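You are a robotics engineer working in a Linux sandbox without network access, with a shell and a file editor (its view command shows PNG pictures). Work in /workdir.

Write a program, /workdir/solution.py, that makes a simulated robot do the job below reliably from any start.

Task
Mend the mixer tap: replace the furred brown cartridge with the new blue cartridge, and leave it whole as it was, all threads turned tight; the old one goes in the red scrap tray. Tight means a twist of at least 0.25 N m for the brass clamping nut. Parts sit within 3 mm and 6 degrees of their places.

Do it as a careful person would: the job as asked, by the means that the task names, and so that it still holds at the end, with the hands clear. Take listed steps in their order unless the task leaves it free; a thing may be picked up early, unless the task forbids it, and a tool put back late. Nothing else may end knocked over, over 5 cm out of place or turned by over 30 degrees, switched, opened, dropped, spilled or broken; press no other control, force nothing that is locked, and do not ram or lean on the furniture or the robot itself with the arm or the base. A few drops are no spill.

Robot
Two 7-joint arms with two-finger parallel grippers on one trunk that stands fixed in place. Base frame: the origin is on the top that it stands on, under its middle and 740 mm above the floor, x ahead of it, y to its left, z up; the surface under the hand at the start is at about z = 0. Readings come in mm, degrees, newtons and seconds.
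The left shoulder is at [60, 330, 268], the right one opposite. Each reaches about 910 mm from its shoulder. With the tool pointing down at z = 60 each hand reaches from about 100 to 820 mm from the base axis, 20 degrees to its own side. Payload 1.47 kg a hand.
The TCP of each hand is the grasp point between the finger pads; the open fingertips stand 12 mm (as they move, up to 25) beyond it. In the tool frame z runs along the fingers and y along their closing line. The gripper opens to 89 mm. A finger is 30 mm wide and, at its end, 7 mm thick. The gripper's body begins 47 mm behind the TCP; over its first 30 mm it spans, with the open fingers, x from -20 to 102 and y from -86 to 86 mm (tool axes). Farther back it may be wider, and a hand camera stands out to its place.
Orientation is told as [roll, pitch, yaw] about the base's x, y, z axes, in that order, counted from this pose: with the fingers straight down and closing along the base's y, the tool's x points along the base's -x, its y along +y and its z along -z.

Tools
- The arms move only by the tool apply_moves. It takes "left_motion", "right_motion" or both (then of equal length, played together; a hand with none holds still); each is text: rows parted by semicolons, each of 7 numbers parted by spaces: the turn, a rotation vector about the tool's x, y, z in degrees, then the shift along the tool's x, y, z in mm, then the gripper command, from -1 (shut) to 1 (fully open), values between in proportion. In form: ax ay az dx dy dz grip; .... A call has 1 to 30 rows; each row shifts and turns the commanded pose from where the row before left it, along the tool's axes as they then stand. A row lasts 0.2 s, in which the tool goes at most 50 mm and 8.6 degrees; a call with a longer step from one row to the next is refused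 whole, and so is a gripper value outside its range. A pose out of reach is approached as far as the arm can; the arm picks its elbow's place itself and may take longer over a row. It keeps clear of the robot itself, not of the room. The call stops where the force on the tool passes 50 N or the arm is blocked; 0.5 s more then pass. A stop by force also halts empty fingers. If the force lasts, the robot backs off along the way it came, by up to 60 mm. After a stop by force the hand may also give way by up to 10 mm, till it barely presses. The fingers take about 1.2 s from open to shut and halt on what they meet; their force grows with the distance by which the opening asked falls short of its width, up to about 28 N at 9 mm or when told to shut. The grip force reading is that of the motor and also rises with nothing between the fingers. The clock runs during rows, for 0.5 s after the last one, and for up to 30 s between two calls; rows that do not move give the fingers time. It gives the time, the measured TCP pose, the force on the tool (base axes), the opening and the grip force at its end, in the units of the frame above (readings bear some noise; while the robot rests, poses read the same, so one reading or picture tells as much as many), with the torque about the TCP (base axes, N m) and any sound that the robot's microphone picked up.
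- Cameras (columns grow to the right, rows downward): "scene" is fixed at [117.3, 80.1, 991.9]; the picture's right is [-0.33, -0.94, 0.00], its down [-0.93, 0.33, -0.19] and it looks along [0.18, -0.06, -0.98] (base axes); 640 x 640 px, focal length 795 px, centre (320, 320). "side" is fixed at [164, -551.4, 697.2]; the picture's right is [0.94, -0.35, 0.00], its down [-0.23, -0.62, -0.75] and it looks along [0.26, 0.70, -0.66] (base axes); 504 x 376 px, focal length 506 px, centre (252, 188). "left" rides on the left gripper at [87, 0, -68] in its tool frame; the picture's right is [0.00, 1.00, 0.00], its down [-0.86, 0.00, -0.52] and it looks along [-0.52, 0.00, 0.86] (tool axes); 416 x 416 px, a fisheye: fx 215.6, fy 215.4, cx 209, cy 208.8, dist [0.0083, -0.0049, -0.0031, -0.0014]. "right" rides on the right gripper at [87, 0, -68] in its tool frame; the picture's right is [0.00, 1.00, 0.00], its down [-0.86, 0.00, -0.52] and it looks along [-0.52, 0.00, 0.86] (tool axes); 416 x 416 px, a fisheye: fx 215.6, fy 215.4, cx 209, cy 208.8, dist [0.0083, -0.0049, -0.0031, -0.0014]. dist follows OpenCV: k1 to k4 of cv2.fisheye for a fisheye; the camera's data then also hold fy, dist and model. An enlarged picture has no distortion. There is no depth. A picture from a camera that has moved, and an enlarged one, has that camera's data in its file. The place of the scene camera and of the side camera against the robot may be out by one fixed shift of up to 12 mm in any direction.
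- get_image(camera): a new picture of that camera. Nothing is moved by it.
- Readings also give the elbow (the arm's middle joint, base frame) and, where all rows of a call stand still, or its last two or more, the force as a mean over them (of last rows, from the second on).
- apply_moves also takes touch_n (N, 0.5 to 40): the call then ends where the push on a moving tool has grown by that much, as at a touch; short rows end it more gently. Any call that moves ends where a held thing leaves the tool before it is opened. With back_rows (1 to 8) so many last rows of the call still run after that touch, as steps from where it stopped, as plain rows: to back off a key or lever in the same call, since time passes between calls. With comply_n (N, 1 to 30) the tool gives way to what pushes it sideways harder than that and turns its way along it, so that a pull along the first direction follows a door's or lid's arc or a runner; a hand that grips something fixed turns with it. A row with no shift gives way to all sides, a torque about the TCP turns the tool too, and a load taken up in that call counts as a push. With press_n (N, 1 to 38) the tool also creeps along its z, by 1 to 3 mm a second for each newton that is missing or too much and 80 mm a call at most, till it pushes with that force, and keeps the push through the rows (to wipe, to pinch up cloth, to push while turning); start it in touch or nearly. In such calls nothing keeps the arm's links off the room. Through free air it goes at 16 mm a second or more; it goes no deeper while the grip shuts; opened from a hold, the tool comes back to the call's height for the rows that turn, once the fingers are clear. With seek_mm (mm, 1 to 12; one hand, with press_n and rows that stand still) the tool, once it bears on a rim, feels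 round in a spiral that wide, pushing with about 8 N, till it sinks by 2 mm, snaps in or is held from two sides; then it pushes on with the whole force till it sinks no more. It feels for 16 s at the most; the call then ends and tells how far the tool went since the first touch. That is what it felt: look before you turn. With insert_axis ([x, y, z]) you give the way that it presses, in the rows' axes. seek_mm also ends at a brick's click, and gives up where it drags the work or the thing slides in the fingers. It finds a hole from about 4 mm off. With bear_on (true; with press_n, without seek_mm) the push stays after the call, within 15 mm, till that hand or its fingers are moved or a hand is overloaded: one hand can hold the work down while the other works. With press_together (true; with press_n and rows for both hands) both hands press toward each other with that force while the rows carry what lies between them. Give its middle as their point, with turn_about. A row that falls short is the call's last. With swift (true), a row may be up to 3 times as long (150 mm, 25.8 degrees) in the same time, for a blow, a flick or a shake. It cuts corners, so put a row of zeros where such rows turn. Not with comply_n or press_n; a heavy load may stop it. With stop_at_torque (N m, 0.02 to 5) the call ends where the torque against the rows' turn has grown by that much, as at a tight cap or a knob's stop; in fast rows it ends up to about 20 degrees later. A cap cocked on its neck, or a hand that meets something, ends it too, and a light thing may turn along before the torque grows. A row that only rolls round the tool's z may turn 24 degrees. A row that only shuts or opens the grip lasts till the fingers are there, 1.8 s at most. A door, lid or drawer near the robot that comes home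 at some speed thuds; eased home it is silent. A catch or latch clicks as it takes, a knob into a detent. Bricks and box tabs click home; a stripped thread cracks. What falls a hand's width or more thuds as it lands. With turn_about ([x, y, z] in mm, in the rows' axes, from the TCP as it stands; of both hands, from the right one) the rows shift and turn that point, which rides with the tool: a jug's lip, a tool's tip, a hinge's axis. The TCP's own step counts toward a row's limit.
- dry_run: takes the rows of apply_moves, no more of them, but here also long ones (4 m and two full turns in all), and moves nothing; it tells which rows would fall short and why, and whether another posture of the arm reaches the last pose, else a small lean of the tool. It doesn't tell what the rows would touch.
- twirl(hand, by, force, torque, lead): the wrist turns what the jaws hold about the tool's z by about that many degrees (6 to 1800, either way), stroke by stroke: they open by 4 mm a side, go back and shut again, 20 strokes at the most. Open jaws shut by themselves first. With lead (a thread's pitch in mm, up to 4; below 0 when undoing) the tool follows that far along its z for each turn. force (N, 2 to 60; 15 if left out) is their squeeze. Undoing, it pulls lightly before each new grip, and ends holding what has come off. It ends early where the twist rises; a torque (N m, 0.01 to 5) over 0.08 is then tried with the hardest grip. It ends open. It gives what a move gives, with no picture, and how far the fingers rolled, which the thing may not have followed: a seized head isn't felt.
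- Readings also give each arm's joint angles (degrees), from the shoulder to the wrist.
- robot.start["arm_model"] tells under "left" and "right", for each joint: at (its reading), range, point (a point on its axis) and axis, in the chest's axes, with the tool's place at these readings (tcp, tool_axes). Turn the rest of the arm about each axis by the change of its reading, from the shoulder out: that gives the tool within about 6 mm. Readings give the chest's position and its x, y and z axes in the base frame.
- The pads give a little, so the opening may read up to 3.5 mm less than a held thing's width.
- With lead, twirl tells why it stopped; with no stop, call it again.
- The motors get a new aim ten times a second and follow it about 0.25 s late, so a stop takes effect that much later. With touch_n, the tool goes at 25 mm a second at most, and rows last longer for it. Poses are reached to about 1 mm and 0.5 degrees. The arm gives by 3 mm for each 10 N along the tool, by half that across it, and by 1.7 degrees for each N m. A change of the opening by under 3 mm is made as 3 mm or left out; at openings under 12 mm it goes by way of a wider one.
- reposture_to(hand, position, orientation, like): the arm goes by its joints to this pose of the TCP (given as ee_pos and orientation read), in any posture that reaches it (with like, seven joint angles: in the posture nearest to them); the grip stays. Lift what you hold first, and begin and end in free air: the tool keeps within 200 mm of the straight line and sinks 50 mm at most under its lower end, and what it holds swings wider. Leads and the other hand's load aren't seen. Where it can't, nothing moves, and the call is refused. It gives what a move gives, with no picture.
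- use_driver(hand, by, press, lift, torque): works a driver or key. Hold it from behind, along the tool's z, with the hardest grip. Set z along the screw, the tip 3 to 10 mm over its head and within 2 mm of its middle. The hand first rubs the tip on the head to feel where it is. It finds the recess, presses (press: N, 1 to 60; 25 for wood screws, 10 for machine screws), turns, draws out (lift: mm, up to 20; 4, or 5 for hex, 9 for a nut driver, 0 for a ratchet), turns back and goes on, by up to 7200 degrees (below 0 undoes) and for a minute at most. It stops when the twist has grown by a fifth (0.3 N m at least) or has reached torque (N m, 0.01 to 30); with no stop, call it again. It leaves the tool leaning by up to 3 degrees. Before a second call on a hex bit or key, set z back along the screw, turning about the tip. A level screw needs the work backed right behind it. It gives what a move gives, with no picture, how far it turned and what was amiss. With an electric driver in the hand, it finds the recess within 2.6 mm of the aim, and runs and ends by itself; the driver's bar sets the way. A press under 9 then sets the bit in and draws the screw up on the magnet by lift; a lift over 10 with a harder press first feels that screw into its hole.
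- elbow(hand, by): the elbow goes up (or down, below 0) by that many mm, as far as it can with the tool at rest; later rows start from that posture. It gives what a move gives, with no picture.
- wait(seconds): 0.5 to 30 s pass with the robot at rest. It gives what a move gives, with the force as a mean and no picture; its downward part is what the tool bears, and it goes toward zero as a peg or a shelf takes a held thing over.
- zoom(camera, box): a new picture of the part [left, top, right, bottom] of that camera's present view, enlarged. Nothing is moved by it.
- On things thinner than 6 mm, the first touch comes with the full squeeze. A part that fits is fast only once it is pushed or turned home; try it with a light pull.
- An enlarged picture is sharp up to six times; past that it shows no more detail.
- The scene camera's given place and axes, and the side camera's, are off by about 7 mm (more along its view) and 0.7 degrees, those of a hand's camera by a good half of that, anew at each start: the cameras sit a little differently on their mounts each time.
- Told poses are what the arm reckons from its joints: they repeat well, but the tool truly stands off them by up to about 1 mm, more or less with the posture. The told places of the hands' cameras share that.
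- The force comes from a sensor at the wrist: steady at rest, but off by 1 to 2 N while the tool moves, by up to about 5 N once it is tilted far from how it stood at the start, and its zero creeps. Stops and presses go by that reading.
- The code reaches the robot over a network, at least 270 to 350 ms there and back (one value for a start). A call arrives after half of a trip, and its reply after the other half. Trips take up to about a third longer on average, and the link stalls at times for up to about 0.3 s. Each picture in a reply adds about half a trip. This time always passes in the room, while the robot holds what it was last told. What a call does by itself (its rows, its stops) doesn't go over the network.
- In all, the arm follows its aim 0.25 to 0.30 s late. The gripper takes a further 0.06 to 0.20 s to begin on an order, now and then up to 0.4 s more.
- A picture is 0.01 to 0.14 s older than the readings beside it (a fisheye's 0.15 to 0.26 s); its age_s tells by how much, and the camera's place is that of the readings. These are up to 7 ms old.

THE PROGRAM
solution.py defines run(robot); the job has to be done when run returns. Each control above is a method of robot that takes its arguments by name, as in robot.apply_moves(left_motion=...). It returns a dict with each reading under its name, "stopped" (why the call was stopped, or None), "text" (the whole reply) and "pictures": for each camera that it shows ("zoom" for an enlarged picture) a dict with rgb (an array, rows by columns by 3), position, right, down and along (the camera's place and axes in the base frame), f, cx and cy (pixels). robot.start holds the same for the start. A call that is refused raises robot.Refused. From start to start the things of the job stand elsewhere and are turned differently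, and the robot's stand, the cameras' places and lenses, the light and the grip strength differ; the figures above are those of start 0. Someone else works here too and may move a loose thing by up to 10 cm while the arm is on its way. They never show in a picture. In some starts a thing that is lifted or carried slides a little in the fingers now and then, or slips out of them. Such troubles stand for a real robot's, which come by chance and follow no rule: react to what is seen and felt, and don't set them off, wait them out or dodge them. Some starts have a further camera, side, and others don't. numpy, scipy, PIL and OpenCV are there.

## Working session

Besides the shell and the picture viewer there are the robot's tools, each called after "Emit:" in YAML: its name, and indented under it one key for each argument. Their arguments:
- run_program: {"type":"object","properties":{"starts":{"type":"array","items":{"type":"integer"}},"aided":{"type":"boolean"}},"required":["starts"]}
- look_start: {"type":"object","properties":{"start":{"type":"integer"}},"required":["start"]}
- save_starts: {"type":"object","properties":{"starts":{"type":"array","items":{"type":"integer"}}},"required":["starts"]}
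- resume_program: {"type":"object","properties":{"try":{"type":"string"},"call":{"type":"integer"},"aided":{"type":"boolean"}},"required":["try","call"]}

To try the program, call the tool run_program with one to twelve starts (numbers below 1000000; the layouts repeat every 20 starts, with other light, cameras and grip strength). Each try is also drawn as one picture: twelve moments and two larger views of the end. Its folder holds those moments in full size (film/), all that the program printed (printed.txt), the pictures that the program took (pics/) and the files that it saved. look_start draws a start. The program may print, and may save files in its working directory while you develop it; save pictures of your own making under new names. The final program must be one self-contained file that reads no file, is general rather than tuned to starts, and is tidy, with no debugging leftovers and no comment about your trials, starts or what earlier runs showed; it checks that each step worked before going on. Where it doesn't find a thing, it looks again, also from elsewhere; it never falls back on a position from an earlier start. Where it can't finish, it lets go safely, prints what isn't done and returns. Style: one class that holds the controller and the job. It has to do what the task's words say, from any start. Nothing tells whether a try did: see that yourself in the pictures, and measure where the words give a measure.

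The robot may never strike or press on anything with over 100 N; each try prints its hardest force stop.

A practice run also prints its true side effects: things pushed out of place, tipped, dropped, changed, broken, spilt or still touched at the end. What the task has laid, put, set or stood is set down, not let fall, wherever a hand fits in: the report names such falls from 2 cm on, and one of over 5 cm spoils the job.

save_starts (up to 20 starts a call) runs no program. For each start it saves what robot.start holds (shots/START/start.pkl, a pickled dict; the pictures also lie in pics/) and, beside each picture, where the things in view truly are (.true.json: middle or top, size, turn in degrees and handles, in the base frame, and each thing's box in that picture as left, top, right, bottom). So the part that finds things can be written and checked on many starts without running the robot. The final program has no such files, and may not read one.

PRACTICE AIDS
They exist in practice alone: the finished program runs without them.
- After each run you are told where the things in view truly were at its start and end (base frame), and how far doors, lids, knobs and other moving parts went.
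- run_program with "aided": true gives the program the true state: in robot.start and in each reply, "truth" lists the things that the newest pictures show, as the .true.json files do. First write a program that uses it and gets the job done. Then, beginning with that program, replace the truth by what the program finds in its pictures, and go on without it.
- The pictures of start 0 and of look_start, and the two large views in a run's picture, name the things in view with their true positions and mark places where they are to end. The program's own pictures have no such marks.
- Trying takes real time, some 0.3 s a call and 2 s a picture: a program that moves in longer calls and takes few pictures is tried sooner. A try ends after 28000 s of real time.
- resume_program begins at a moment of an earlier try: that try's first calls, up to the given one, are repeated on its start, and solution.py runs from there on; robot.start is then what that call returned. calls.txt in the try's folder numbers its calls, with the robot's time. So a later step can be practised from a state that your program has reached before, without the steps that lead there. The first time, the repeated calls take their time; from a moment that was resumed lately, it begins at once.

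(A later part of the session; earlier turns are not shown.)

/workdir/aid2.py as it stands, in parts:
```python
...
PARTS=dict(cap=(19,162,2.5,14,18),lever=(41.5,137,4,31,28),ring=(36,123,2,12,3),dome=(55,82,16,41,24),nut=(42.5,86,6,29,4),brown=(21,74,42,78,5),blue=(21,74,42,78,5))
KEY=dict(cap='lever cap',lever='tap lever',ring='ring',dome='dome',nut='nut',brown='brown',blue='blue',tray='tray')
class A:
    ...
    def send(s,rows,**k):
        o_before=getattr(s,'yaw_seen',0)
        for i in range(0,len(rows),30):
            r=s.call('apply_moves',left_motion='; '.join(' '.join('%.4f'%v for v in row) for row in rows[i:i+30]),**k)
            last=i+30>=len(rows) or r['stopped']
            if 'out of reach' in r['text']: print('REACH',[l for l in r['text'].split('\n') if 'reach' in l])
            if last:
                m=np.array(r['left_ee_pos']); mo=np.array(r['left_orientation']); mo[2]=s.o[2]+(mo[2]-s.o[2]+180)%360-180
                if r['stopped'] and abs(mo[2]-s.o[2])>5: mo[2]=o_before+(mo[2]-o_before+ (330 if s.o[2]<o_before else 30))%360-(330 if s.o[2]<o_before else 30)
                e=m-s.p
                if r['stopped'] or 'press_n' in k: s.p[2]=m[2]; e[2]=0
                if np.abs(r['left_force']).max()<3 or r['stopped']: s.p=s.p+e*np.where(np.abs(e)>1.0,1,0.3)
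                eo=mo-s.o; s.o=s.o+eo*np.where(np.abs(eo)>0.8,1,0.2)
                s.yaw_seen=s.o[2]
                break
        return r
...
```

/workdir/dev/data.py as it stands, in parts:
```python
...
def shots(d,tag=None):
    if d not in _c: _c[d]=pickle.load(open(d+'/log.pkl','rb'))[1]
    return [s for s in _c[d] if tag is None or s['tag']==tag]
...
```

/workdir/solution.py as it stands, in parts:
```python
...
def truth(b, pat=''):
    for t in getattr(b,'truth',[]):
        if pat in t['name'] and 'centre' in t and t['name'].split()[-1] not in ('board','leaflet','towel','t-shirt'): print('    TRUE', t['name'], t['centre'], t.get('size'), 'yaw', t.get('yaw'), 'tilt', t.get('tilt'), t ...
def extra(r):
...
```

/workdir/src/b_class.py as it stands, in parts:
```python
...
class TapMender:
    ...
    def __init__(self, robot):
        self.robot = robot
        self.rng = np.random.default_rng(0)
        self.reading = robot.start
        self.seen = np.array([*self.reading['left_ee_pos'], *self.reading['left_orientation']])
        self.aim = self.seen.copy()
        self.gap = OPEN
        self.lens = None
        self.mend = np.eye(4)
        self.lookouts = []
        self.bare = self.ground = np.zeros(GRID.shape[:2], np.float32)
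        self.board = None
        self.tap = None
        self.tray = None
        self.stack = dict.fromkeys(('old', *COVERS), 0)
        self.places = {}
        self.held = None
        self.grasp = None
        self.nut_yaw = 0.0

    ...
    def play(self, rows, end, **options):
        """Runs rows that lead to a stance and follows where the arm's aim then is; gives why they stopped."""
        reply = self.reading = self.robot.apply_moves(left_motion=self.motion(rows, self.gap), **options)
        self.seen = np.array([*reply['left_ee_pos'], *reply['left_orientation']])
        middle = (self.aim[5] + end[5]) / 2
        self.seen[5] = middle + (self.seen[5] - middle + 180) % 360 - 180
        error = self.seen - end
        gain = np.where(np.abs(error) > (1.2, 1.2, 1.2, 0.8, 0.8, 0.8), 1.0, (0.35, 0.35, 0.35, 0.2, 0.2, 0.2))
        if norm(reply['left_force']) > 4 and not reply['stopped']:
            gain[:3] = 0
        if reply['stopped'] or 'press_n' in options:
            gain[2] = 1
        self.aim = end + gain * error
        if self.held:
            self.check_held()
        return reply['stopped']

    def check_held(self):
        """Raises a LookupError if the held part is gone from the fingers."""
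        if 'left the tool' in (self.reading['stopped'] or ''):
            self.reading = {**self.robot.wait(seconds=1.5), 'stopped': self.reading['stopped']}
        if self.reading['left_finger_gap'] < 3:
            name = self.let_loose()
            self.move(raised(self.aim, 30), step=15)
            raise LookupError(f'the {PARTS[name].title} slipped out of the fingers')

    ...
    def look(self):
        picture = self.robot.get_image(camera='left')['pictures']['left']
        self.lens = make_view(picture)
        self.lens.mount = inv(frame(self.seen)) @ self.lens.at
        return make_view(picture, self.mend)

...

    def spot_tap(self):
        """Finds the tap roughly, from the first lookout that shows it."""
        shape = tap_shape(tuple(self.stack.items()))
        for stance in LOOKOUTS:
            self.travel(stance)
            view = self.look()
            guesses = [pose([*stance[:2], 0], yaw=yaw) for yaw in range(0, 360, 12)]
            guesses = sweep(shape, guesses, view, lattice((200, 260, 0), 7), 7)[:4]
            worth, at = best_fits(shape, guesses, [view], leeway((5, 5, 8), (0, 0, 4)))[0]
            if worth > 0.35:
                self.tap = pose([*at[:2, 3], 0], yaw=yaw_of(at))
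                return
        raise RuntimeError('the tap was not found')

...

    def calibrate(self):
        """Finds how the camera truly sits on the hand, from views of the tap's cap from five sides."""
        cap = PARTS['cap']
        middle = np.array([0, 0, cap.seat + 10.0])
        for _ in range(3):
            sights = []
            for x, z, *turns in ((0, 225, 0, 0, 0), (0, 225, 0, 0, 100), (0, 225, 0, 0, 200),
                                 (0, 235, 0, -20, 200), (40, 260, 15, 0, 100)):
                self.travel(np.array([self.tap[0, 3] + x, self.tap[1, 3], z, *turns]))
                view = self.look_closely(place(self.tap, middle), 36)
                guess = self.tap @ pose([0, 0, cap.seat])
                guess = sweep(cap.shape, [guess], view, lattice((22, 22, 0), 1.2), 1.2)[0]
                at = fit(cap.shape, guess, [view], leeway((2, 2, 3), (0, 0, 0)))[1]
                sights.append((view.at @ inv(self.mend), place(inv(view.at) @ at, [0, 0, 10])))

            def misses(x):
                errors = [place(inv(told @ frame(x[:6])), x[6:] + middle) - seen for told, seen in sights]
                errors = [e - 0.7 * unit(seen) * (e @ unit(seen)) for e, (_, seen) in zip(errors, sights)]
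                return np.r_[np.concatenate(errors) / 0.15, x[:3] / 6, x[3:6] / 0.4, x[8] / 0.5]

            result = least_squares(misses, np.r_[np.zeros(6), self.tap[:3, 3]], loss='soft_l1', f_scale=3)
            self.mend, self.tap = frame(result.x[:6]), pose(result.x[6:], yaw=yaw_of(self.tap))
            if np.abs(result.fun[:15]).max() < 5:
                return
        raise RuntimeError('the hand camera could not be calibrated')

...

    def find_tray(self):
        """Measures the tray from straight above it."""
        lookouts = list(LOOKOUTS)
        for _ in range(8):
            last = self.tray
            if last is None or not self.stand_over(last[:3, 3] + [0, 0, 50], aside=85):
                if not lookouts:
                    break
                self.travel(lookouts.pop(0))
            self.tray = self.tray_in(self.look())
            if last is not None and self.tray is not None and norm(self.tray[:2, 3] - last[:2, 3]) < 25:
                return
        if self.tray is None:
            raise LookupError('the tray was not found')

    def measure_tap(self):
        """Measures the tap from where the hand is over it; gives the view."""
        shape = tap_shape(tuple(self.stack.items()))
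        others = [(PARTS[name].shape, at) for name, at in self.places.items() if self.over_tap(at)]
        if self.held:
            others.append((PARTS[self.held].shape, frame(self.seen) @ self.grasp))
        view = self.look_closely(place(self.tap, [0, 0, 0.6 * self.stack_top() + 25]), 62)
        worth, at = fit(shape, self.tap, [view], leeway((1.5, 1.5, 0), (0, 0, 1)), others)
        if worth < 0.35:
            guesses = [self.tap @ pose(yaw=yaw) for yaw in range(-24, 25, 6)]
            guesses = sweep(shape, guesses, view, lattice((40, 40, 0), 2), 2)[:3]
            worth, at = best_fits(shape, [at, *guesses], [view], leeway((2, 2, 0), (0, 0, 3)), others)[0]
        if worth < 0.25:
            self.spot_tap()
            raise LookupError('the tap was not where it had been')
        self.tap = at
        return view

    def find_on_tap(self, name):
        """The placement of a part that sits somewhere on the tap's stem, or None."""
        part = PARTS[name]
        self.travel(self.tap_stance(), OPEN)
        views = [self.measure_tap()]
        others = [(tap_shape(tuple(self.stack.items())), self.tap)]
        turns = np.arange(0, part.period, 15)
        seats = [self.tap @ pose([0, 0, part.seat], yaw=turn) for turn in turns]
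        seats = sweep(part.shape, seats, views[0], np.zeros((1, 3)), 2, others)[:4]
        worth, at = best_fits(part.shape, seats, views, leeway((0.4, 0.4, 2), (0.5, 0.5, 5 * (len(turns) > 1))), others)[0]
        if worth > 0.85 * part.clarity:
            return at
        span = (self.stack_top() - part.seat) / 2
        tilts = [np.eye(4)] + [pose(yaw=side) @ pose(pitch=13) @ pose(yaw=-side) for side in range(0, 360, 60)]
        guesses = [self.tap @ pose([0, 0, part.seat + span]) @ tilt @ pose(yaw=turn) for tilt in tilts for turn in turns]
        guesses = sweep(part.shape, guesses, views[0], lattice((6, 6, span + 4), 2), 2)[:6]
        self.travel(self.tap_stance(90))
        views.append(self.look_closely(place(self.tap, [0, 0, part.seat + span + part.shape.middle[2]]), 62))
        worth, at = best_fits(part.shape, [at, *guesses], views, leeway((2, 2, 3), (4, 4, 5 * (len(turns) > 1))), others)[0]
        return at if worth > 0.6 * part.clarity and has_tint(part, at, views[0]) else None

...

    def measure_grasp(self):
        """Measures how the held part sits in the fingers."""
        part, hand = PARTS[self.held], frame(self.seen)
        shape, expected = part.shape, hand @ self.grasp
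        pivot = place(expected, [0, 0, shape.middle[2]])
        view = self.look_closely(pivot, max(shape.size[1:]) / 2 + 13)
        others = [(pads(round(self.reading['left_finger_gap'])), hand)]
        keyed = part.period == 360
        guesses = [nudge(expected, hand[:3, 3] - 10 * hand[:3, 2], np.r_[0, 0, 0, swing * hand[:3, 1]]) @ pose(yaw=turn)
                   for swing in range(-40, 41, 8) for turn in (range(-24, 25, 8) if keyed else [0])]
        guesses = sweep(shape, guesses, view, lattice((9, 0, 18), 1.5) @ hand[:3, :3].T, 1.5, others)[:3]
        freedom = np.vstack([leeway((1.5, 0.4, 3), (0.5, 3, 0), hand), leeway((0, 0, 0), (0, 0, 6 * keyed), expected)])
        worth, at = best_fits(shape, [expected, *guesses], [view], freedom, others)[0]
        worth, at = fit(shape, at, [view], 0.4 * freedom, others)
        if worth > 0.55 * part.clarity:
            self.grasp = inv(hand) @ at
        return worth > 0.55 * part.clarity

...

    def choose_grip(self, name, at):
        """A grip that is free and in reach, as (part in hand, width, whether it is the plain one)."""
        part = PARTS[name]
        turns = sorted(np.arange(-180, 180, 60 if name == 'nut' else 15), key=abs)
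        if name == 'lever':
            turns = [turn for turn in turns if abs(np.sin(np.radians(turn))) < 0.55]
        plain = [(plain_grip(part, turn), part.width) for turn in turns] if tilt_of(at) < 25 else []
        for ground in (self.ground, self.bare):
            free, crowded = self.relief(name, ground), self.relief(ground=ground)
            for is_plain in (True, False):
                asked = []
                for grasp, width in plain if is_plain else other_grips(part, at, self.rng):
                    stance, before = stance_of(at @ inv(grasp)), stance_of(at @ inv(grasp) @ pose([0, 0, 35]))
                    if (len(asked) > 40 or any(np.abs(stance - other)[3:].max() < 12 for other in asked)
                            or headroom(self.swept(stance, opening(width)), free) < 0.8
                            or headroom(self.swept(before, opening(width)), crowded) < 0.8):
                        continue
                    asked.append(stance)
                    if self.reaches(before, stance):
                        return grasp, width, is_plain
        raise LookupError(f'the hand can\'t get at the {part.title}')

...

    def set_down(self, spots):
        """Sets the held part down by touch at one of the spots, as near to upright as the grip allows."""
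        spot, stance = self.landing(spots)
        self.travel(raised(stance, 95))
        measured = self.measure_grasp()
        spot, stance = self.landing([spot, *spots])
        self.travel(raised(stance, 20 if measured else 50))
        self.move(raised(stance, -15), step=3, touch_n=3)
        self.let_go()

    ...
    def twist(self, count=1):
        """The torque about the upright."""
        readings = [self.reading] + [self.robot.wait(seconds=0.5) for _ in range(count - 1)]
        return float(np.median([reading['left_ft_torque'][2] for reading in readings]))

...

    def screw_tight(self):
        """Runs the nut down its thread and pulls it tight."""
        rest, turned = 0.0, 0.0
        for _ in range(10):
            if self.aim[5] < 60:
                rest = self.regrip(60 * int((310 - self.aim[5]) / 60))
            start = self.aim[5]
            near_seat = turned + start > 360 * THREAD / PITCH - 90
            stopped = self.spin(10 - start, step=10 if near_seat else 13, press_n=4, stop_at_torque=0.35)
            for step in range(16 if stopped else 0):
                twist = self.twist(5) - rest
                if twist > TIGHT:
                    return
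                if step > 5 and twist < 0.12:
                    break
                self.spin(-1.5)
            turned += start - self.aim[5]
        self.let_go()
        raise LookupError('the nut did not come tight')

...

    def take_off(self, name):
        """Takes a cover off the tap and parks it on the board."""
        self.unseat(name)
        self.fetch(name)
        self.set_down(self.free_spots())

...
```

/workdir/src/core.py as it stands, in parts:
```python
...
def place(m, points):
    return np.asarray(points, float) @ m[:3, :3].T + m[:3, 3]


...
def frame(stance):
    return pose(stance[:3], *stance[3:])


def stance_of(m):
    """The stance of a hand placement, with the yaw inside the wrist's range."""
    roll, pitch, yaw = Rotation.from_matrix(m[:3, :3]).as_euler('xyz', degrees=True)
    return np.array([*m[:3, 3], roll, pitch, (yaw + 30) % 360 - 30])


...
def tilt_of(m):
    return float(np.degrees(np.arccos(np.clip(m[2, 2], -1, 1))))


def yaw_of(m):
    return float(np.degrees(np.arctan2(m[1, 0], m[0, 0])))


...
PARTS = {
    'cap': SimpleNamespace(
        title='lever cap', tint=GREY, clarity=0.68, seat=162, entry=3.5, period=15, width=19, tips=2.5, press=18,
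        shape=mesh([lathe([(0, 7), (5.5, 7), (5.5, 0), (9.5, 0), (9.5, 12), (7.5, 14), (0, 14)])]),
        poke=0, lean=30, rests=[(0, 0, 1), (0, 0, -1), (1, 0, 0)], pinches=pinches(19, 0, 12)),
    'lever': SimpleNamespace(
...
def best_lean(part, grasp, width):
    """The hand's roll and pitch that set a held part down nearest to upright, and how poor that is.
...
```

```bash
cd /workdir/src; cat > dev_wrap.py <<'E'


# ================= development wrapper =================
import pickle, time, traceback
np.set_printoptions(suppress=True, precision=1, linewidth=250)
KEY = dict(cap='lever cap', lever='tap lever', ring='ring', dome='dome', nut='nut', old='brown', new='blue', tray='tray', body='tap body')


class Spy:
    def __init__(self, robot):
        self.r = robot; self.start = robot.start; self.Refused = robot.Refused
        self.truth = {}; self.n = 0; self.shots = []; self.owner = None; self.tags = []; self.out = open('log.txt', 'w'); self.calls = []
        self.take(robot.start)

    def take(self, r):
        for t in r.get('truth', []):
            if 'centre' in t:
                for n, key in KEY.items():
                    if key in t['name']: self.truth[n] = dict(t, n=self.n)

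    def say(self, *a):
        print('%4d' % self.n, '  ' * len(self.tags), *a, file=self.out, flush=True)

    def __getattr__(self, name):
        def call(**k):
            self.n += 1
            r = getattr(self.r, name)(**k); self.take(r); o = self.owner
            self.calls.append((self.n, name, k, {a: v for a, v in r.items() if a not in ('pictures', 'truth')}, list(self.tags)))
            for cam, p in (r.get('pictures') or {}).items():
                f = '%04d_%s.jpg' % (self.n, '_'.join(self.tags[-2:]))
                f = f[:-4] + '.png'; cv2.imwrite(f, p['rgb'][..., ::-1])
                self.shots.append(dict(file=f, n=self.n, tags=list(self.tags), cam={a: v for a, v in p.items() if a != 'rgb'}, seen=o.seen.copy(), gap=o.reading['left_finger_gap'],
                                       truth=dict(self.truth), held=o.held, grasp=o.grasp, mend=o.mend, tap=o.tap, stack=dict(o.stack), places=dict(o.places), tray=o.tray))
            if name == 'apply_moves':
                heard = [x for x in r['text'].split('\n') if x.startswith('heard') or 'out of reach' in x]
                opts = {a: v for a, v in k.items() if 'motion' not in a}
                if heard or r['stopped'] or opts:
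                    self.say('.', opts, r['left_ee_pos'], r['left_orientation'], 'F', r['left_force'], 'Tz', r['left_ft_torque'][2], 'gap', r['left_finger_gap'], (r['stopped'] or '').split('): ')[-1][:40], heard or '')
            return r
        return call


def true_error(spy, name, at):
    t = spy.truth.get(name)
    if t is None: return ''
    c = place(at, PARTS[name].shape.middle); p = PARTS[name]
    yaw = (yaw_of(at) - (t['yaw'] - 90) + p.period / 2) % p.period - p.period / 2 if p.period > 15 and t['tilt'] < 30 else 0
    return 'at %s tilt %.0f | ERR %s yaw %.0f truetilt %s age %d' % (c, tilt_of(at), c - t['centre'], yaw, t['tilt'], spy.n - t['n'])


def traced(name, after=None):
    def method(self, *a, **k):
        spy = self.robot; label = a[0] if a and isinstance(a[0], str) else (self.held or '')
        spy.tags.append(name + (('-' + label) if label else '')); t = time.process_time()
        if after is None: spy.say(name, label, 't', self.reading['t'])
        try:
            r = getattr(TapMender, name)(self, *a, **k)
            if after: spy.say(name, label, after(self, r, *a), '(%.1fs)' % (time.process_time() - t))
            return r
        except Exception as e:
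            spy.say('!!', name, label, repr(e)); raise
        finally:
            spy.tags.pop()
    return method


_fit = fit
WORTH = [0]
def fit(*a, **k):
    r = _fit(*a, **k); WORTH[0] = r[0]; return r
_best = best_fits
def best_fits(*a, **k):
    r = _best(*a, **k); WORTH[0] = r[0][0]; return r


def tap_error(s):
    t = s.robot.truth.get('body')
    if t is None: return ''
    return '%s yaw %.1f | true %s %s' % (s.tap[:3, 3], yaw_of(s.tap), t['centre'], t['yaw'])


class Dev(TapMender):
    for _n in ('take_off', 'scrap', 'put_on', 'set_down', 'search', 'enter', 'poke', 'unscrew', 'screw_tight'): locals()[_n] = traced(_n)
    spot_tap = traced('spot_tap', lambda s, r: 'w %.2f %s' % (WORTH[0], tap_error(s)))
    calibrate = traced('calibrate', lambda s, r: '%s %s' % (s.mend[:3, 3], tap_error(s)))
    survey = traced('survey', lambda s, r: (np.savez_compressed('maps.npz', ground=s.ground, board=s.board), 'tray', None if s.tray is None else s.tray[:3, 3], s.robot.truth.get('tray', {}).get('centre'))[1:])
    find_tray = traced('find_tray', lambda s, r: (s.tray[:3, 3], round(yaw_of(s.tray)), s.robot.truth.get('tray', {}).get('centre'), s.robot.truth.get('tray', {}).get('yaw')))
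    measure_tap = traced('measure_tap', lambda s, r: 'w %.2f %s' % (WORTH[0], tap_error(s)))
    find_on_tap = traced('find_on_tap', lambda s, r, n: 'w %.2f ' % WORTH[0] + ('NONE' if r is None else 'rel %s ' % (inv(s.tap) @ r)[:3, 3] + true_error(s.robot, n, r)))
    examine = traced('examine', lambda s, r, n, spot, *a: 'spot %s w %.2f ' % (spot, r[0]) + ('NONE true %s %s' % (s.robot.truth.get(n, {}).get('centre'), s.robot.truth.get(n, {}).get('tilt')) if r[1] is None else true_error(s.robot, n, r[1])))
    measure_grasp = traced('measure_grasp', lambda s, r: '%s w %.2f rel %s tilt %.1f yaw %.0f ' % (r, WORTH[0], s.grasp[:3, 3], tilt_of(s.grasp), yaw_of(s.grasp)) + true_error(s.robot, s.held, frame(s.seen) @ s.grasp))
    choose_grip = traced('choose_grip', lambda s, r, n, at: 'plain %s width %s stance %s' % (r[2], r[1], stance_of(at @ inv(r[0]))) + ('' if r[2] else ' lean %s' % (best_lean(PARTS[n], r[0], r[1]),)))
    landing = traced('landing', lambda s, r, *a: r[1])
    misfit = traced('misfit', lambda s, r, n: '%.1f true %s' % (r, s.robot.truth.get(n, {}).get('foot_top_z')))
    twist = traced('twist', lambda s, r, *a: '%.2f yaw %.1f' % (r, s.seen[5]))


def run(robot):
    spy = Spy(robot); job = spy.owner = Dev(spy)
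    try:
        MAIN(job)
    except Exception:
        spy.say(traceback.format_exc()); print(traceback.format_exc()[-600:])
    finally:
        spy.say('END t', job.reading['t'], 'cpu', round(time.process_time()))
        pickle.dump((spy.calls, spy.shots), open('log.pkl', 'wb'))


def MAIN(job):
    job.run()
E
cat > mk.sh <<'E'
#!/bin/sh
cd /workdir/src; cat a_geometry.py b_class.py > core.py
if [ "$1" = final ]; then cp core.py ../solution.py; else cat core.py dev_wrap.py $1 > ../solution.py; fi
python -c "import ast;ast.parse(open('/workdir/solution.py').read())"
E
chmod +x mk.sh; ./mk.sh
```

```text
(no output)
```

Emit:
run_program:
  starts: [5,7]
  aided: true

```text
start 5: the program ran to its end; ended at 702 s after 401 calls; force stops 0; side effects: none; picture: runs/019_start5/film.png
truly, at the start (base frame, mm): new blue cartridge middle [328.0, 78.0, 49.0], turned 58.0 degrees; yellow limit ring middle [305.0, 185.0, 129.0], turned -90.0 degrees; chrome dome cover middle [305.0, 185.0, 102.0], turned -90.0 degrees; chrome tap lever middle [276.0, 185.0, 152.0], turned -90.0 degrees; black lever cap middle [305.0, 185.0, 169.0], turned -90.0 degrees; red scrap tray top [191.0, -11.0, 13.0], turned 166.0 degrees; tap leaflet middle [612.0, 169.0, 133.0], turned -90.0 degrees; tap body middle [281.0, 185.0, 52.0], turned -90.0 degrees; teal work t-shirt middle [361.0, 644.0, 46.0], its own corners (two of the hem, then the upper outer ends) [[404.0, 742.0, 2.0], [385.0, 710.0, 1.0], [321.0, 740.0, 31.0], [336.0, 740.0, 4.0]], the middle of its top edge [339.0, 585.0, 79.0], 12% lying open; tap service board middle [340.0, 185.0, 5.0], turned -90.0 degrees; red scrap tray middle [190.0, -11.0, 24.0], turned 166.0 degrees
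truly, at the end (base frame, mm): new blue cartridge middle [302.0, 185.0, 113.0], turned -90.0 degrees; yellow limit ring middle [303.0, 184.0, 129.0], turned 127.0 degrees; chrome dome cover middle [304.0, 185.0, 102.0], turned 80.0 degrees; chrome tap lever middle [276.0, 184.0, 153.0], turned -88.0 degrees; black lever cap middle [304.0, 185.0, 169.0], turned 128.0 degrees; furred brown cartridge middle [184.0, -10.0, 51.0], turned -83.0 degrees; red scrap tray top [190.0, -11.0, 13.0], turned 166.0 degrees; red scrap tray middle [188.0, -11.0, 24.0], turned 166.0 degrees; tap body middle [281.0, 185.0, 52.0], turned -90.0 degrees; tap service board middle [340.0, 185.0, 5.0], turned -90.0 degrees; orange towel middle [342.0, -270.0, 23.0], its own corners [[318.0, -314.0, 3.0], [451.0, -385.0, 11.0], [455.0, -319.0, 25.0], [205.0, -258.0, 3.0]], 26% lying open
The tap is mended and the old cartridge is in the tray.

start 7: the program ran to its end; ended at 738 s after 456 calls; force stops 0; side effects: none; picture: runs/019_start7/film.png
truly, at the start (base frame, mm): new blue cartridge middle [278.0, -66.0, 49.0], turned -102.0 degrees; yellow limit ring middle [255.0, 85.0, 129.0], turned -90.0 degrees; chrome dome cover middle [255.0, 85.0, 102.0], turned -90.0 degrees; chrome tap lever middle [226.0, 85.0, 152.0], turned -90.0 degrees; black lever cap middle [255.0, 85.0, 169.0], turned -90.0 degrees; red scrap tray top [174.0, -88.0, 14.0], turned -33.0 degrees; red scrap tray middle [174.0, -88.0, 25.0], turned -33.0 degrees; tap body middle [231.0, 85.0, 52.0], turned -90.0 degrees; tap service board middle [290.0, 85.0, 5.0], turned -90.0 degrees; tap leaflet middle [562.0, 137.0, 133.0], turned -91.0 degrees; orange towel middle [292.0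, -369.0, 23.0], its own corners [[268.0, -413.0, 3.0], [401.0, -485.0, 11.0], [405.0, -419.0, 25.0], [155.0, -358.0, 3.0]], 26% lying open
truly, at the end (base frame, mm): new blue cartridge middle [253.0, 85.0, 113.0], turned -89.0 degrees; yellow limit ring middle [254.0, 84.0, 129.0], turned 91.0 degrees; chrome dome cover middle [255.0, 85.0, 102.0], turned 122.0 degrees; chrome tap lever middle [226.0, 84.0, 152.0], turned -89.0 degrees; black lever cap middle [255.0, 85.0, 169.0], turned 86.0 degrees; furred brown cartridge middle [175.0, -88.0, 53.0], turned -60.0 degrees; red scrap tray top [174.0, -88.0, 14.0], turned -33.0 degrees; red scrap tray middle [174.0, -88.0, 25.0], turned -33.0 degrees; tap body middle [231.0, 85.0, 52.0], turned -90.0 degrees; tap service board middle [290.0, 85.0, 5.0], turned -90.0 degrees; orange towel middle [292.0, -369.0, 23.0], its own corners [[268.0, -413.0, 3.0], [401.0, -485.0, 11.0], [405.0, -419.0, 25.0], [155.0, -358.0, 3.0]], 26% lying open
Trying again: the fingers missed the lever.
Trying again: the fingers missed the lever.
The tap is mended and the old cartridge is in the tray.
```

```bash
cd /workdir; cut -c1-215 runs/019_start7/log.txt | grep -v "twist" | sed 's/   */ /g' | head -170
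```

```text
 4 spot_tap w 0.59 [258.6 82.5 0. ] yaw -179.8 | true [231.0, 85.0, 52.0] -90.0 (3.3s)
 14 calibrate [ 1.5 -0.8 -6.7] [254.9 85.2 0.2] yaw -179.8 | true [231.0, 85.0, 52.0] -90.0 (0.8s)
 20 survey ('tray', array([179., -86., 10.]), [174.0, -88.0, 25.0]) (0.4s)
 20 search new t 36.5
 29 examine new spot [282. -60.] w 0.67 at [278.4 -65.7 49. ] tilt 0 | ERR [0.4 0.3 0. ] yaw 2 truetilt 0 age 0 (2.8s)
 29 take_off cap t 50.0
 32 measure_tap w 0.67 [254.9 84.9 0.2] yaw -179.7 | true [231.0, 85.0, 52.0] -90.0 (0.2s)
 32 find_on_tap cap w 0.68 rel [ -0.6 -0.1 162. ] at [255.5 85. 169.2] tilt 0 | ERR [0.5 0. 0.2] yaw 0 truetilt 0 age 0 (0.3s)
 33 choose_grip cap plain True width 19 stance [255.5 85.1 190.4 -0.3 -0.1 0.3] (0.0s)
 35 . {'touch_n': 6} [255.5, 85.2, 190.8] [-0.3, 0.0, 0.3] F [-0.2, -0.1, 0.2] Tz 0.01 gap 35.2 
 37 . {} [255.5, 85.2, 201.4] [-0.4, -0.1, 0.2] F [-0.1, -0.3, -0.1] Tz 0.0 gap 18.8 ['heard: pop']
 37 set_down cap t 63.8
 38 landing cap [366. -26. 38.2 0. -0. 0.2] (0.0s)
 42 measure_grasp cap True w 0.69 rel [ -0.2 0.1 -28.6] tilt 0.3 yaw -180 at [365.2 -25.6 111.2] tilt 0 | ERR [0.2 0.4 0.2] yaw 0 truetilt 1 age 0 (0.3s)
 43 landing cap [366.1 -26. 38.6 -0.3 -0.1 0.3] (0.0s)
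 46 . {'touch_n': 3} [366.5, -25.8, 39.1] [-0.2, -0.3, 0.3] F [0.0, 0.1, 0.7] Tz 0.0 gap 18.8 the force on the tool changed by as much 
 48 take_off lever t 77.9
 51 measure_tap w 0.72 [254.9 84.9 0.2] yaw -179.7 | true [231.0, 85.0, 52.0] -90.0 (0.1s)
 51 find_on_tap lever w 0.54 rel [ 0.1 -0. 137.8] at [227.1 84.8 153.9] tilt 1 | ERR [ 1.1 -0.2 1.9] yaw 0 truetilt 0 age 0 (0.5s)
 52 choose_grip lever plain True width 41.5 stance [255.2 85. 166.4 -0.1 0.9 0.2] (0.0s)
 54 . {'touch_n': 6} [255.6, 84.9, 166.5] [0.1, 0.9, 0.3] F [0.1, -0.3, 0.5] Tz 0.0 gap 57.6 
 56 . {} [254.9, 84.9, 176.4] [0.0, 0.9, 0.3] F [-0.1, 0.7, -0.8] Tz 0.0 gap 41.5 ['heard: pop']
 56 set_down lever t 90.3
 57 landing lever [393.9 196.1 38.4 0. -0. 0.3] (0.0s)
 61 measure_grasp lever True w 0.52 rel [ 0. 0.2 -28.4] tilt 0.5 yaw -179 at [366.4 195.1 120.3] tilt 0 | ERR [ 0.4 -0.9 1.3] yaw 1 truetilt 1 age 0 (0.7s)
 62 landing lever [394. 196.6 38.6 0. 0. 0.2] (0.0s)
 65 . {'touch_n': 3} [394.0, 196.0, 39.4] [0.1, 0.2, 0.1] F [0.0, 0.6, 1.0] Tz -0.01 gap 41.5 the force on the tool changed by as much 
 67 take_off ring t 104.8
 70 measure_tap w 0.63 [255.4 84.9 0.2] yaw -179.7 | true [231.0, 85.0, 52.0] -90.0 (0.1s)
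 70 find_on_tap ring w 0.65 rel [ -0. -0.3 122.9] at [255.5 85.2 129.1] tilt 0 | ERR [0.5 0.2 0.1] yaw 0 truetilt 0 age 0 (0.3s)
 71 choose_grip ring plain True width 36 stance [255.5 85.2 150. -0. 0.1 0.3] (0.0s)
 73 . {'touch_n': 6} [255.9, 85.0, 149.7] [-0.1, 0.0, 0.2] F [-0.1, -0.3, 0.1] Tz 0.0 gap 51.6 
 75 set_down ring t 116.2
 76 landing ring [ 354. -104. 36.9 0. -0. 0.2] (0.0s)
 80 measure_grasp ring True w 0.67 rel [ -0.9 0.1 -27. ] tilt 0.2 yaw -180 at [ 353.3 -103.5 110.6] tilt 0 | ERR [0.3 0.5 0.6] yaw 0 truetilt 0 age 0 (0.4s)
 81 landing ring [ 354.8 -104.1 37. 0. -0.2 0.2] (0.0s)
 84 . {'touch_n': 3} [355.0, -103.7, 37.5] [0.0, -0.2, 0.2] F [0.1, -0.1, 0.7] Tz 0.0 gap 36.0 the force on the tool changed by as much 
 86 take_off dome t 130.8
 89 measure_tap w 0.68 [255.4 84.9 0.2] yaw -179.7 | true [231.0, 85.0, 52.0] -90.0 (0.1s)
 89 find_on_tap dome w 0.58 rel [-0.3 -0.1 82.1] at [255.8 85. 102.8] tilt 0 | ERR [ 0.8 -0. 0.8] yaw 0 truetilt 0 age 0 (0.3s)
 90 choose_grip dome plain True width 55 stance [255.8 85. 120.6 -0.1 0.1 0.3] (0.0s)
 92 . {'touch_n': 6} [255.4, 84.7, 120.7] [0.0, 0.2, 0.2] F [-0.4, -0.2, 0.2] Tz 0.0 gap 70.8 
 94 . {} [255.3, 84.3, 131.0] [0.1, 0.2, 0.2] F [0.0, 0.2, -0.2] Tz -0.01 gap 54.8 ['heard: pop']
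 94 set_down dome t 143.2
 95 landing dome [ 284. -154. 48.4 0. -0. 30. ] (0.0s)
 99 measure_grasp dome True w 0.51 rel [ -0.5 -0.6 -38. ] tilt 0.4 yaw 180 at [ 284.5 -154.3 126.3] tilt 1 | ERR [0.5 0.7 0.3] yaw 0 truetilt 0 age 0 (0.4s)
 100 landing dome [ 284.1 -153.5 48. 0.3 -0.2 30. ] (0.0s)
 103 . {'touch_n': 3} [284.2, -153.2, 48.5] [0.3, -0.2, 30.0] F [-0.1, 0.5, 1.2] Tz -0.01 gap 54.8 the force on the tool changed by as much 
 105 take_off nut t 158.7
 108 measure_tap w 0.67 [254.7 84.9 0.2] yaw -179.7 | true [231.0, 85.0, 52.0] -90.0 (0.1s)
 108 find_on_tap nut w 0.66 rel [-0.1 -0. 87. ] at [254.8 84.9 101.7] tilt 0 | ERR [-0.2 -0.1 1.7] yaw 0 truetilt 0 age 0 (0.4s)
 110 measure_tap w 0.67 [254.7 84.9 0.2] yaw -179.7 | true [231.0, 85.0, 52.0] -90.0 (0.1s)
 110 find_on_tap nut w 0.65 rel [-0.1 -0.1 87. ] at [254.8 85. 101.7] tilt 0 | ERR [-0.2 0. 1.7] yaw 1 truetilt 0 age 0 (0.4s)
 111 choose_grip nut plain True width 42.5 stance [254.9 85.1 117.4 -0.2 0.2 0.5] (0.0s)
 113 . {'touch_n': 6} [254.4, 85.4, 117.6] [-0.2, 0.4, 0.4] F [0.0, -0.1, 0.3] Tz -0.01 gap 58.0 
 114 unscrew nut t 171.3
 132 . {'touch_n': 7} [254.7, 85.3, 122.0] [-0.1, 0.1, 81.1] F [-0.4, 0.2, 0.3] Tz 0.02 gap 42.4 the force on the tool changed by as much 
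 139 . {'touch_n': 7} [254.2, 84.8, 127.3] [0.1, -0.1, 34.9] F [-0.1, -0.1, -0.4] Tz -0.01 gap 42.4 
 139 set_down nut t 233.2
 140 landing nut [376. 102. 40.3 0. -0. 35.1] (0.0s)
 144 measure_grasp nut True w 0.73 rel [ 0.5 -0.6 -30.5] tilt 0.1 yaw 180 at [376.7 102.1 119. ] tilt 0 | ERR [-0.3 0.1 1. ] yaw 0 truetilt 0 age 0 (0.4s)
 145 landing nut [375.2 102.1 40.5 0.1 -0.1 35.1] (0.0s)
 148 . {'touch_n': 3} [375.1, 101.7, 41.5] [0.0, 0.0, 35.3] F [-0.7, 0.3, 1.2] Tz -0.02 gap 42.4 the force on the tool changed by as much 
 150 scrap old t 247.8
 153 measure_tap w 0.66 [254.6 83.6 0.2] yaw -179.7 | true [231.0, 85.0, 52.0] -90.0 (0.1s)
 153 find_on_tap old w 0.65 rel [-0.3 -0. 75. ] at [253.2 83.8 114.3] tilt 0 | ERR [ 0.2 -1.2 1.3] yaw 0 truetilt 0 age 0 (0.3s)
 154 choose_grip old plain True width 21 stance [254.9 84. 142.9 -0.3 -0. 0.4] (0.0s)
 156 . {'touch_n': 6} [255.0, 83.6, 142.4] [-0.1, 0.2, 0.2] F [-0.3, 0.3, 0.5] Tz 0.0 gap 36.8 
 163 find_tray old (array([175.7, -87.1, 10. ]), 147, [174.0, -88.0, 25.0], -33.0) (0.1s)
 163 set_down old t 263.6
 164 landing old [177.2 -86.3 81.7 0. -0. 30. ] (0.0s)
 166 measure_grasp old True w 0.58 rel [ 1.3 0.2 -67.9] tilt 1.0 yaw 180 at [176.8 -86.3 147.4] tilt 1 | ERR [ 0.8 0.7 -0.6] yaw -0 truetilt 1 age 0 (0.5s)
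 167 landing old [175.7 -86. 81.9 -1. 0.1 30.1] (0.0s)
 170 . {'touch_n': 3} [176.1, -86.8, 82.0] [-1.0, 0.0, 30.1] F [-0.2, -0.3, 0.8] Tz 0.0 gap 21.1 the force on the tool changed by as much 
 177 find_tray (array([176.7, -86.6, 10. ]), 147, [174.0, -88.0, 25.0], -33.0) (0.1s)
 183 examine old spot [176.2 -87.9] w 0.66 at [175.4 -88.3 53. ] tilt 0 | ERR [ 0.4 -0.3 0. ] yaw 0 truetilt 0 age 0 (2.6s)
 183 put_on new t 286.3
 189 examine new spot [278.4 -65.7] w 0.69 at [278.6 -65.7 49. ] tilt 0 | ERR [0.6 0.3 0. ] yaw 2 truetilt 0 age 0 (2.8s)
 190 choose_grip new plain True width 21 stance [280.2 -66. 77.7 0. 0. -10.2] (0.0s)
 192 . {'touch_n': 6} [280.7, -66.1, 78.0] [-0.2, 0.1, -10.3] F [0.0, -0.1, 0.6] Tz 0.0 gap 36.8 
 194 enter new t 307.1
 197 measure_grasp new True w 0.59 rel [ 1.5 -0. -66.9] tilt 1.0 yaw 178 at [253.5 84.1 174.6] tilt 1 | ERR [0.5 0.1 0.6] yaw -0 truetilt 1 age 0 (0.4s)
 198 measure_tap new w 0.72 [254.6 84.8 0.2] yaw -179.6 | true [231.0, 85.0, 52.0] -90.0 (0.1s)
 201 . {'touch_n': 4} [254.5, 85.1, 141.7] [-0.2, 0.5, 2.1] F [0.2, 0.0, 1.2] Tz -0.01 gap 20.8 the force on the tool changed by as much 
 202 . {'press_n': 5} [254.2, 85.0, 141.6] [-0.2, 0.2, 2.1] F [1.7, 1.7, 4.9] Tz -0.01 gap 20.8 
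 207 measure_tap w 0.72 [254.3 84.8 0.2] yaw -179.6 | true [231.0, 85.0, 52.0] -90.0 (0.1s)
 207 find_on_tap new w 0.74 rel [ 0.2 -0. 74.2] at [252.5 85. 113.4] tilt 0 | ERR [ 0.5 -0. 0.4] yaw -0 truetilt 0 age 0 (0.3s)
 207 misfit new 0.2 true [74.0, 153.0] (0.3s)
 207 put_on nut t 326.9
 214 examine nut spot [375.9 101.6] w 0.68 at [375.8 102. 24.6] tilt 0 | ERR [-0.2 -0. -0.4] yaw 1 truetilt 0 age 0 (2.6s)
 215 choose_grip nut plain True width 42.5 stance [375.8 102. 40.3 0. 0. 215.8] (0.0s)
 218 . {'touch_n': 6} [376.0, 101.4, 39.6] [-0.1, 0.0, -144.5] F [-0.1, -0.3, 0.6] Tz -0.01 gap 58.0 
 220 enter nut t 348.6
 223 measure_grasp nut True w 0.70 rel [ 0.9 0.6 -28.7] tilt 0.4 yaw 180 at [255. 84.2 208.1] tilt 1 | ERR [0. 0.2 1.1] yaw -0 truetilt 0 age 0 (0.4s)
 224 measure_tap nut w 0.44 [253.9 84.8 0.2] yaw -179.7 | true [231.0, 85.0, 52.0] -90.0 (0.1s)
 227 . {'touch_n': 4} [254.1, 85.3, 123.8] [0.4, -0.3, -102.5] F [-0.2, 0.1, 1.3] Tz 0.0 gap 42.4 the force on the tool changed by as much 
 227 screw_tight nut t 363.0
 228 . {'press_n': 4, 'stop_at_torque': 0.35} [254.2, 85.3, 119.4] [-0.2, -0.1, 10.0] F [1.0, 1.4, 3.1] Tz 0.02 gap 42.4 
 233 . {'press_n': 4, 'stop_at_torque': 0.35} [255.0, 85.1, 117.9] [0.1, -0.1, 10.2] F [2.4, 4.1, 2.8] Tz 0.04 gap 42.4 
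 238 . {'press_n': 4, 'stop_at_torque': 0.35} [255.4, 85.0, 116.3] [0.1, -0.1, 10.2] F [6.4, 0.4, 0.6] Tz -0.01 gap 42.4 
 243 . {'press_n': 4, 'stop_at_torque': 0.35} [254.9, 85.3, 115.3] [0.1, -0.2, 9.9] F [3.3, -1.9, 0.4] Tz -0.03 gap 42.4 
 248 . {'press_n': 4, 'stop_at_torque': 0.35} [254.5, 85.0, 114.8] [-0.2, 0.2, -161.9] F [0.4, 0.5, 0.6] Tz -0.54 gap 42.4 the torque grew by the amount asked; the 
 273 measure_tap w 0.71 [254.5 84.4 0.2] yaw -179.8 | true [231.0, 85.0, 52.0] -90.0 (0.1s)
 273 find_on_tap nut w 0.57 rel [-0.1 -0.4 87. ] at [254.7 84.7 101.8] tilt 0 | ERR [-0.3 -0.3 1.8] yaw -1 truetilt 0 age 0 (0.4s)
 273 misfit nut 1.0 true [86.0, 115.0] (0.4s)
 273 put_on dome t 454.3
 280 examine dome spot [ 284.1 -153.7] w 0.45 at [ 284.5 -154. 30.6] tilt 0 | ERR [ 0.5 -0. 0.6] yaw 0 truetilt 0 age 0 (1.5s)
 281 choose_grip dome plain True width 55 stance [ 284.5 -154. 48.4 0. 0. 179.5] (0.0s)
 284 . {'touch_n': 6} [284.4, -154.1, 47.5] [0.0, -0.1, 179.5] F [0.2, -0.1, 0.6] Tz 0.01 gap 70.8 
 286 enter dome t 474.7
 289 measure_grasp dome True w 0.48 rel [ 1.8 -0.1 -37.1] tilt 0.5 yaw 180 at [255.6 84. 214.3] tilt 0 | ERR [0.6 0. 1.3] yaw 0 truetilt 0 age 0 (0.4s)
 290 measure_tap dome w 0.60 [255.1 84.4 0.2] yaw -179.8 | true [231.0, 85.0, 52.0] -90.0 (0.1s)
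 293 . {'touch_n': 4} [253.2, 85.2, 121.7] [0.1, -0.6, 0.3] F [0.3, 0.0, 0.9] Tz 0.0 gap 54.4 the force on the tool changed by as much 
 294 . {'press_n': 24} [254.3, 84.6, 117.3] [0.4, -0.6, 0.3] F [-4.3, 10.2, 24.5] Tz -0.07 gap 54.4 ['heard: snap']
 299 measure_tap w 0.70 [254.6 84.4 0.2] yaw -179.8 | true [231.0, 85.0, 52.0] -90.0 (0.1s)
 299 find_on_tap dome w 0.48 rel [-0.3 -0.1 81.8] at [255.2 84.6 102.6] tilt 1 | ERR [ 0.2 -0.4 0.6] yaw 0 truetilt 0 age 0 (0.2s)
 299 misfit dome -0.2 true [82.0, 123.0] (0.2s)
 299 put_on ring t 501.3
 306 examine ring spot [ 354.2 -103.6] w 0.60 at [ 354.1 -104.5 16. ] tilt 0 | ERR [ 0.1 -0.5 0. ] yaw 0 truetilt 0 age 0 (1.2s)
 307 choose_grip ring plain True width 36 stance [ 354.1 -104.5 36.9 0. 0. 179.1] (0.0s)
 310 . {'touch_n': 6} [354.2, -104.5, 36.6] [-0.2, 0.0, 178.9] F [0.2, -0.3, 0.8] Tz 0.01 gap 52.0 
 312 enter ring t 520.8
 315 measure_grasp ring True w 0.70 rel [ 1.7 -0.1 -26.7] tilt 0.4 yaw 180 at [255.9 84.3 197.9] tilt 0 | ERR [ 0.9 0.3 -0.1] yaw 0 truetilt 0 age 0 (0.4s)
 316 measure_tap ring w 0.67 [254.6 84.4 0.2] yaw -179.8 | true [231.0, 85.0, 52.0] -90.0 (0.1s)
 319 . {'touch_n': 4} [252.6, 84.5, 163.0] [0.7, 0.0, 0.5] F [1.9, 0.6, 0.2] Tz 0.02 gap 36.0 the force on the tool changed by as much 
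 323 measure_grasp ring True w 0.69 rel [ 1.3 -0.1 -26.7] tilt 0.4 yaw 180 at [254.1 85.3 198.6] tilt 0 | ERR [1.1 0.3 0.6] yaw 0 truetilt 1 age 0 (0.4s)
 324 measure_tap ring w 0.68 [254.6 84.4 0.2] yaw -179.8 | true [231.0, 85.0, 52.0] -90.0 (0.1s)
 327 . {'touch_n': 4} [253.9, 84.1, 149.9] [0.3, 0.2, 0.0] F [0.0, 0.0, 1.5] Tz 0.02 gap 36.0 the force on the tool changed by as much 
 328 . {'press_n': 3} [253.1, 84.1, 149.7] [0.3, 0.2, 0.0] F [-0.3, 0.3, 3.8] Tz 0.0 gap 36.0 
 333 measure_tap w 0.72 [254. 84.2 0.2] yaw -179.6 | true [231.0, 85.0, 52.0] -90.0 (0.1s)
 333 find_on_tap ring w 0.60 rel [ 0.1 0.5 122.8] at [253.9 83.7 129. ] tilt 0 | ERR [-0.1 -0.3 0. ] yaw 0 truetilt 0 age 0 (0.3s)
 333 misfit ring -0.2 true [123.0, 135.0] (0.3s)
 333 put_on lever t 554.6
 340 examine lever spot [365.9 195.5] w 0.45 at [365.9 195.4 27. ] tilt 4 | ERR [ 0.9 -0.6 1. ] yaw 0 truetilt 0 age 0 (3.3s)
 341 choose_grip lever plain True width 41.5 stance [393.8 196.3 39.8 -4.1 0. 0. ] (0.0s)
 344 . {'touch_n': 6} [394.0, 197.1, 58.5] [-4.0, 0.2, -0.1] F [-0.5, -0.6, 2.5] Tz 0.02 gap 58.0 the force on the tool changed by as much 
 346 !! put_on lever LookupError('the fingers missed the lever')
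 346 put_on lever t 574.4
 353 examine lever spot [365.9 195.4] w 0.31 at [360.1 214.6 25.5] tilt 0 | ERR [ 20.1 -36.4 -0.5] yaw 91 truetilt 0 age 0 (3.5s)
 353 search lever t 583.4
 361 examine lever spot [356. 232.] w 0.44 at [341.1 252.6 27.2] tilt 153 | ERR [1.1 1.6 1.2] yaw 5 truetilt 0 age 0 (3.0s)
 362 choose_grip lever plain False width 41.5 stance [373.4 251.4 48.8 14.9 50.8 90. ] lean (6.033219621475088, array([-10., -15.])) (0.6s)
 365 . {'touch_n': 6} [375.0, 255.5, 52.1] [15.0, 50.9, 90.2] F [-1.5, -0.3, -0.1] Tz 0.18 gap 58.0 the force on the tool changed by as much 
 367 !! put_on lever LookupError('the fingers missed the lever')
 367 put_on lever t 606.7
 375 examine lever spot [341.1 252.6] w 0.47 at [340.1 249.4 25.5] tilt 0 | ERR [ 0.1 -1.6 -0.5] yaw 0 truetilt 0 age 0 (3.2s)
 377 choose_grip lever plain True width 41.5 stance [366.9 241.3 38.4 0. 0. -1.8] (0.0s)
 380 . {'touch_n': 6} [367.1, 241.6, 39.0] [0.1, 0.0, -1.7] F [0.3, 0.0, 0.9] Tz 0.02 gap 58.0 
 382 enter lever t 631.8
 385 measure_grasp lever True w 0.51 rel [ -0.1 -0.3 -27.3] tilt 1.2 yaw 164 at [225.1 84. 209.3] tilt 1 | ERR [0.1 0. 2.3] yaw -0 truetilt 0 age 0 (0.7s)
 386 measure_tap lever w 0.49 [254.3 84.2 0.2] yaw -179.3 | true [231.0, 85.0, 52.0] -90.0 (0.1s)
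 389 . {'touch_n': 4} [254.3, 84.0, 178.0] [0.2, -1.0, 16.4] F [-0.8, 0.5, 1.0] Tz 0.0 gap 41.5 the force on the tool changed by as much 
 393 measure_grasp lever True w 0.51 rel [ -0.8 -0.6 -28.2] tilt 1.3 yaw 164 at [225.8 84.1 207.1] tilt 0 | ERR [-0.2 0.1 2.1] yaw -0 truetilt 1 age 0 (0.6s)
 394 measure_tap lever w 0.47 [254. 84.3 0.2] yaw -179.5 | true [231.0, 85.0, 52.0] -90.0 (0.1s)
 397 . {'touch_n': 4} [254.1, 84.2, 177.4] [0.6, -1.3, 16.4] F [0.1, 0.2, -0.4] Tz 0.02 gap 41.5 the force on the tool changed by as much 
 401 measure_grasp lever True w 0.53 rel [ -0.7 -0.5 -28. ] tilt 1.3 yaw 164 at [226.1 84.1 208.2] tilt 0 | ERR [0.1 0.1 2.2] yaw -0 truetilt 1 age 0 (0.6s)
 402 measure_tap lever w 0.46 [254.3 83.9 0.2] yaw -179.2 | true [231.0, 85.0, 52.0] -90.0 (0.1s)
 405 . {'touch_n': 4} [254.5, 84.3, 178.0] [0.3, -1.0, 16.4] F [-1.0, 0.1, 0.8] Tz 0.01 gap 41.5 the force on the tool changed by as much 
 409 measure_grasp lever True w 0.52 rel [ -0.8 -0.3 -28.2] tilt 1.3 yaw 164 at [226.4 84. 208.1] tilt 0 | ERR [-0.6 0. 2.1] yaw -1 truetilt 1 age 0 (0.7s)
 410 measure_tap lever w 0.47 [253.9 84.5 0.2] yaw -179.6 | true [231.0, 85.0, 52.0] -90.0 (0.1s)
 413 . {'touch_n': 4} [254.0, 84.7, 167.4] [0.8, -1.0, 16.4] F [0.6, 0.5, 1.7] Tz 0.0 gap 41.5 the force on the tool changed by as much 
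 414 . {'press_n': 28} [254.7, 84.7, 163.0] [0.5, -1.4, 16.4] F [-2.9, 9.0, 24.6] Tz -0.07 gap 41.5 ['heard: snap']
 419 measure_tap w 0.73 [254.5 84.2 0.2] yaw -179.6 | true [231.0, 85.0, 52.0] -90.0 (0.1s)
 419 find_on_tap lever w 0.57 rel [ -0.2 -0.2 137.5] at [226.9 83.8 153.4] tilt 1 | ERR [ 0.9 -0.2 1.4] yaw 1 truetilt 0 age 0 (0.5s)
 419 misfit lever 0.5 true [137.0, 168.0] (0.5s)
 419 put_on cap t 680.9
 426 examine cap spot [366.4 -25.8] w 0.70 at [365.7 -27.1 17. ] tilt 0 | ERR [-0.3 -1.1 0. ] yaw 0 truetilt 0 age 0 (1.0s)
 427 choose_grip cap plain True width 19 stance [365.7 -27.1 38.2 0. 0. 183.7] (0.0s)
 430 . {'touch_n': 6} [365.2, -26.8, 37.6] [0.1, 0.2, -176.2] F [0.1, -0.2, 0.9] Tz 0.01 gap 34.4 
 432 enter cap t 700.3
```

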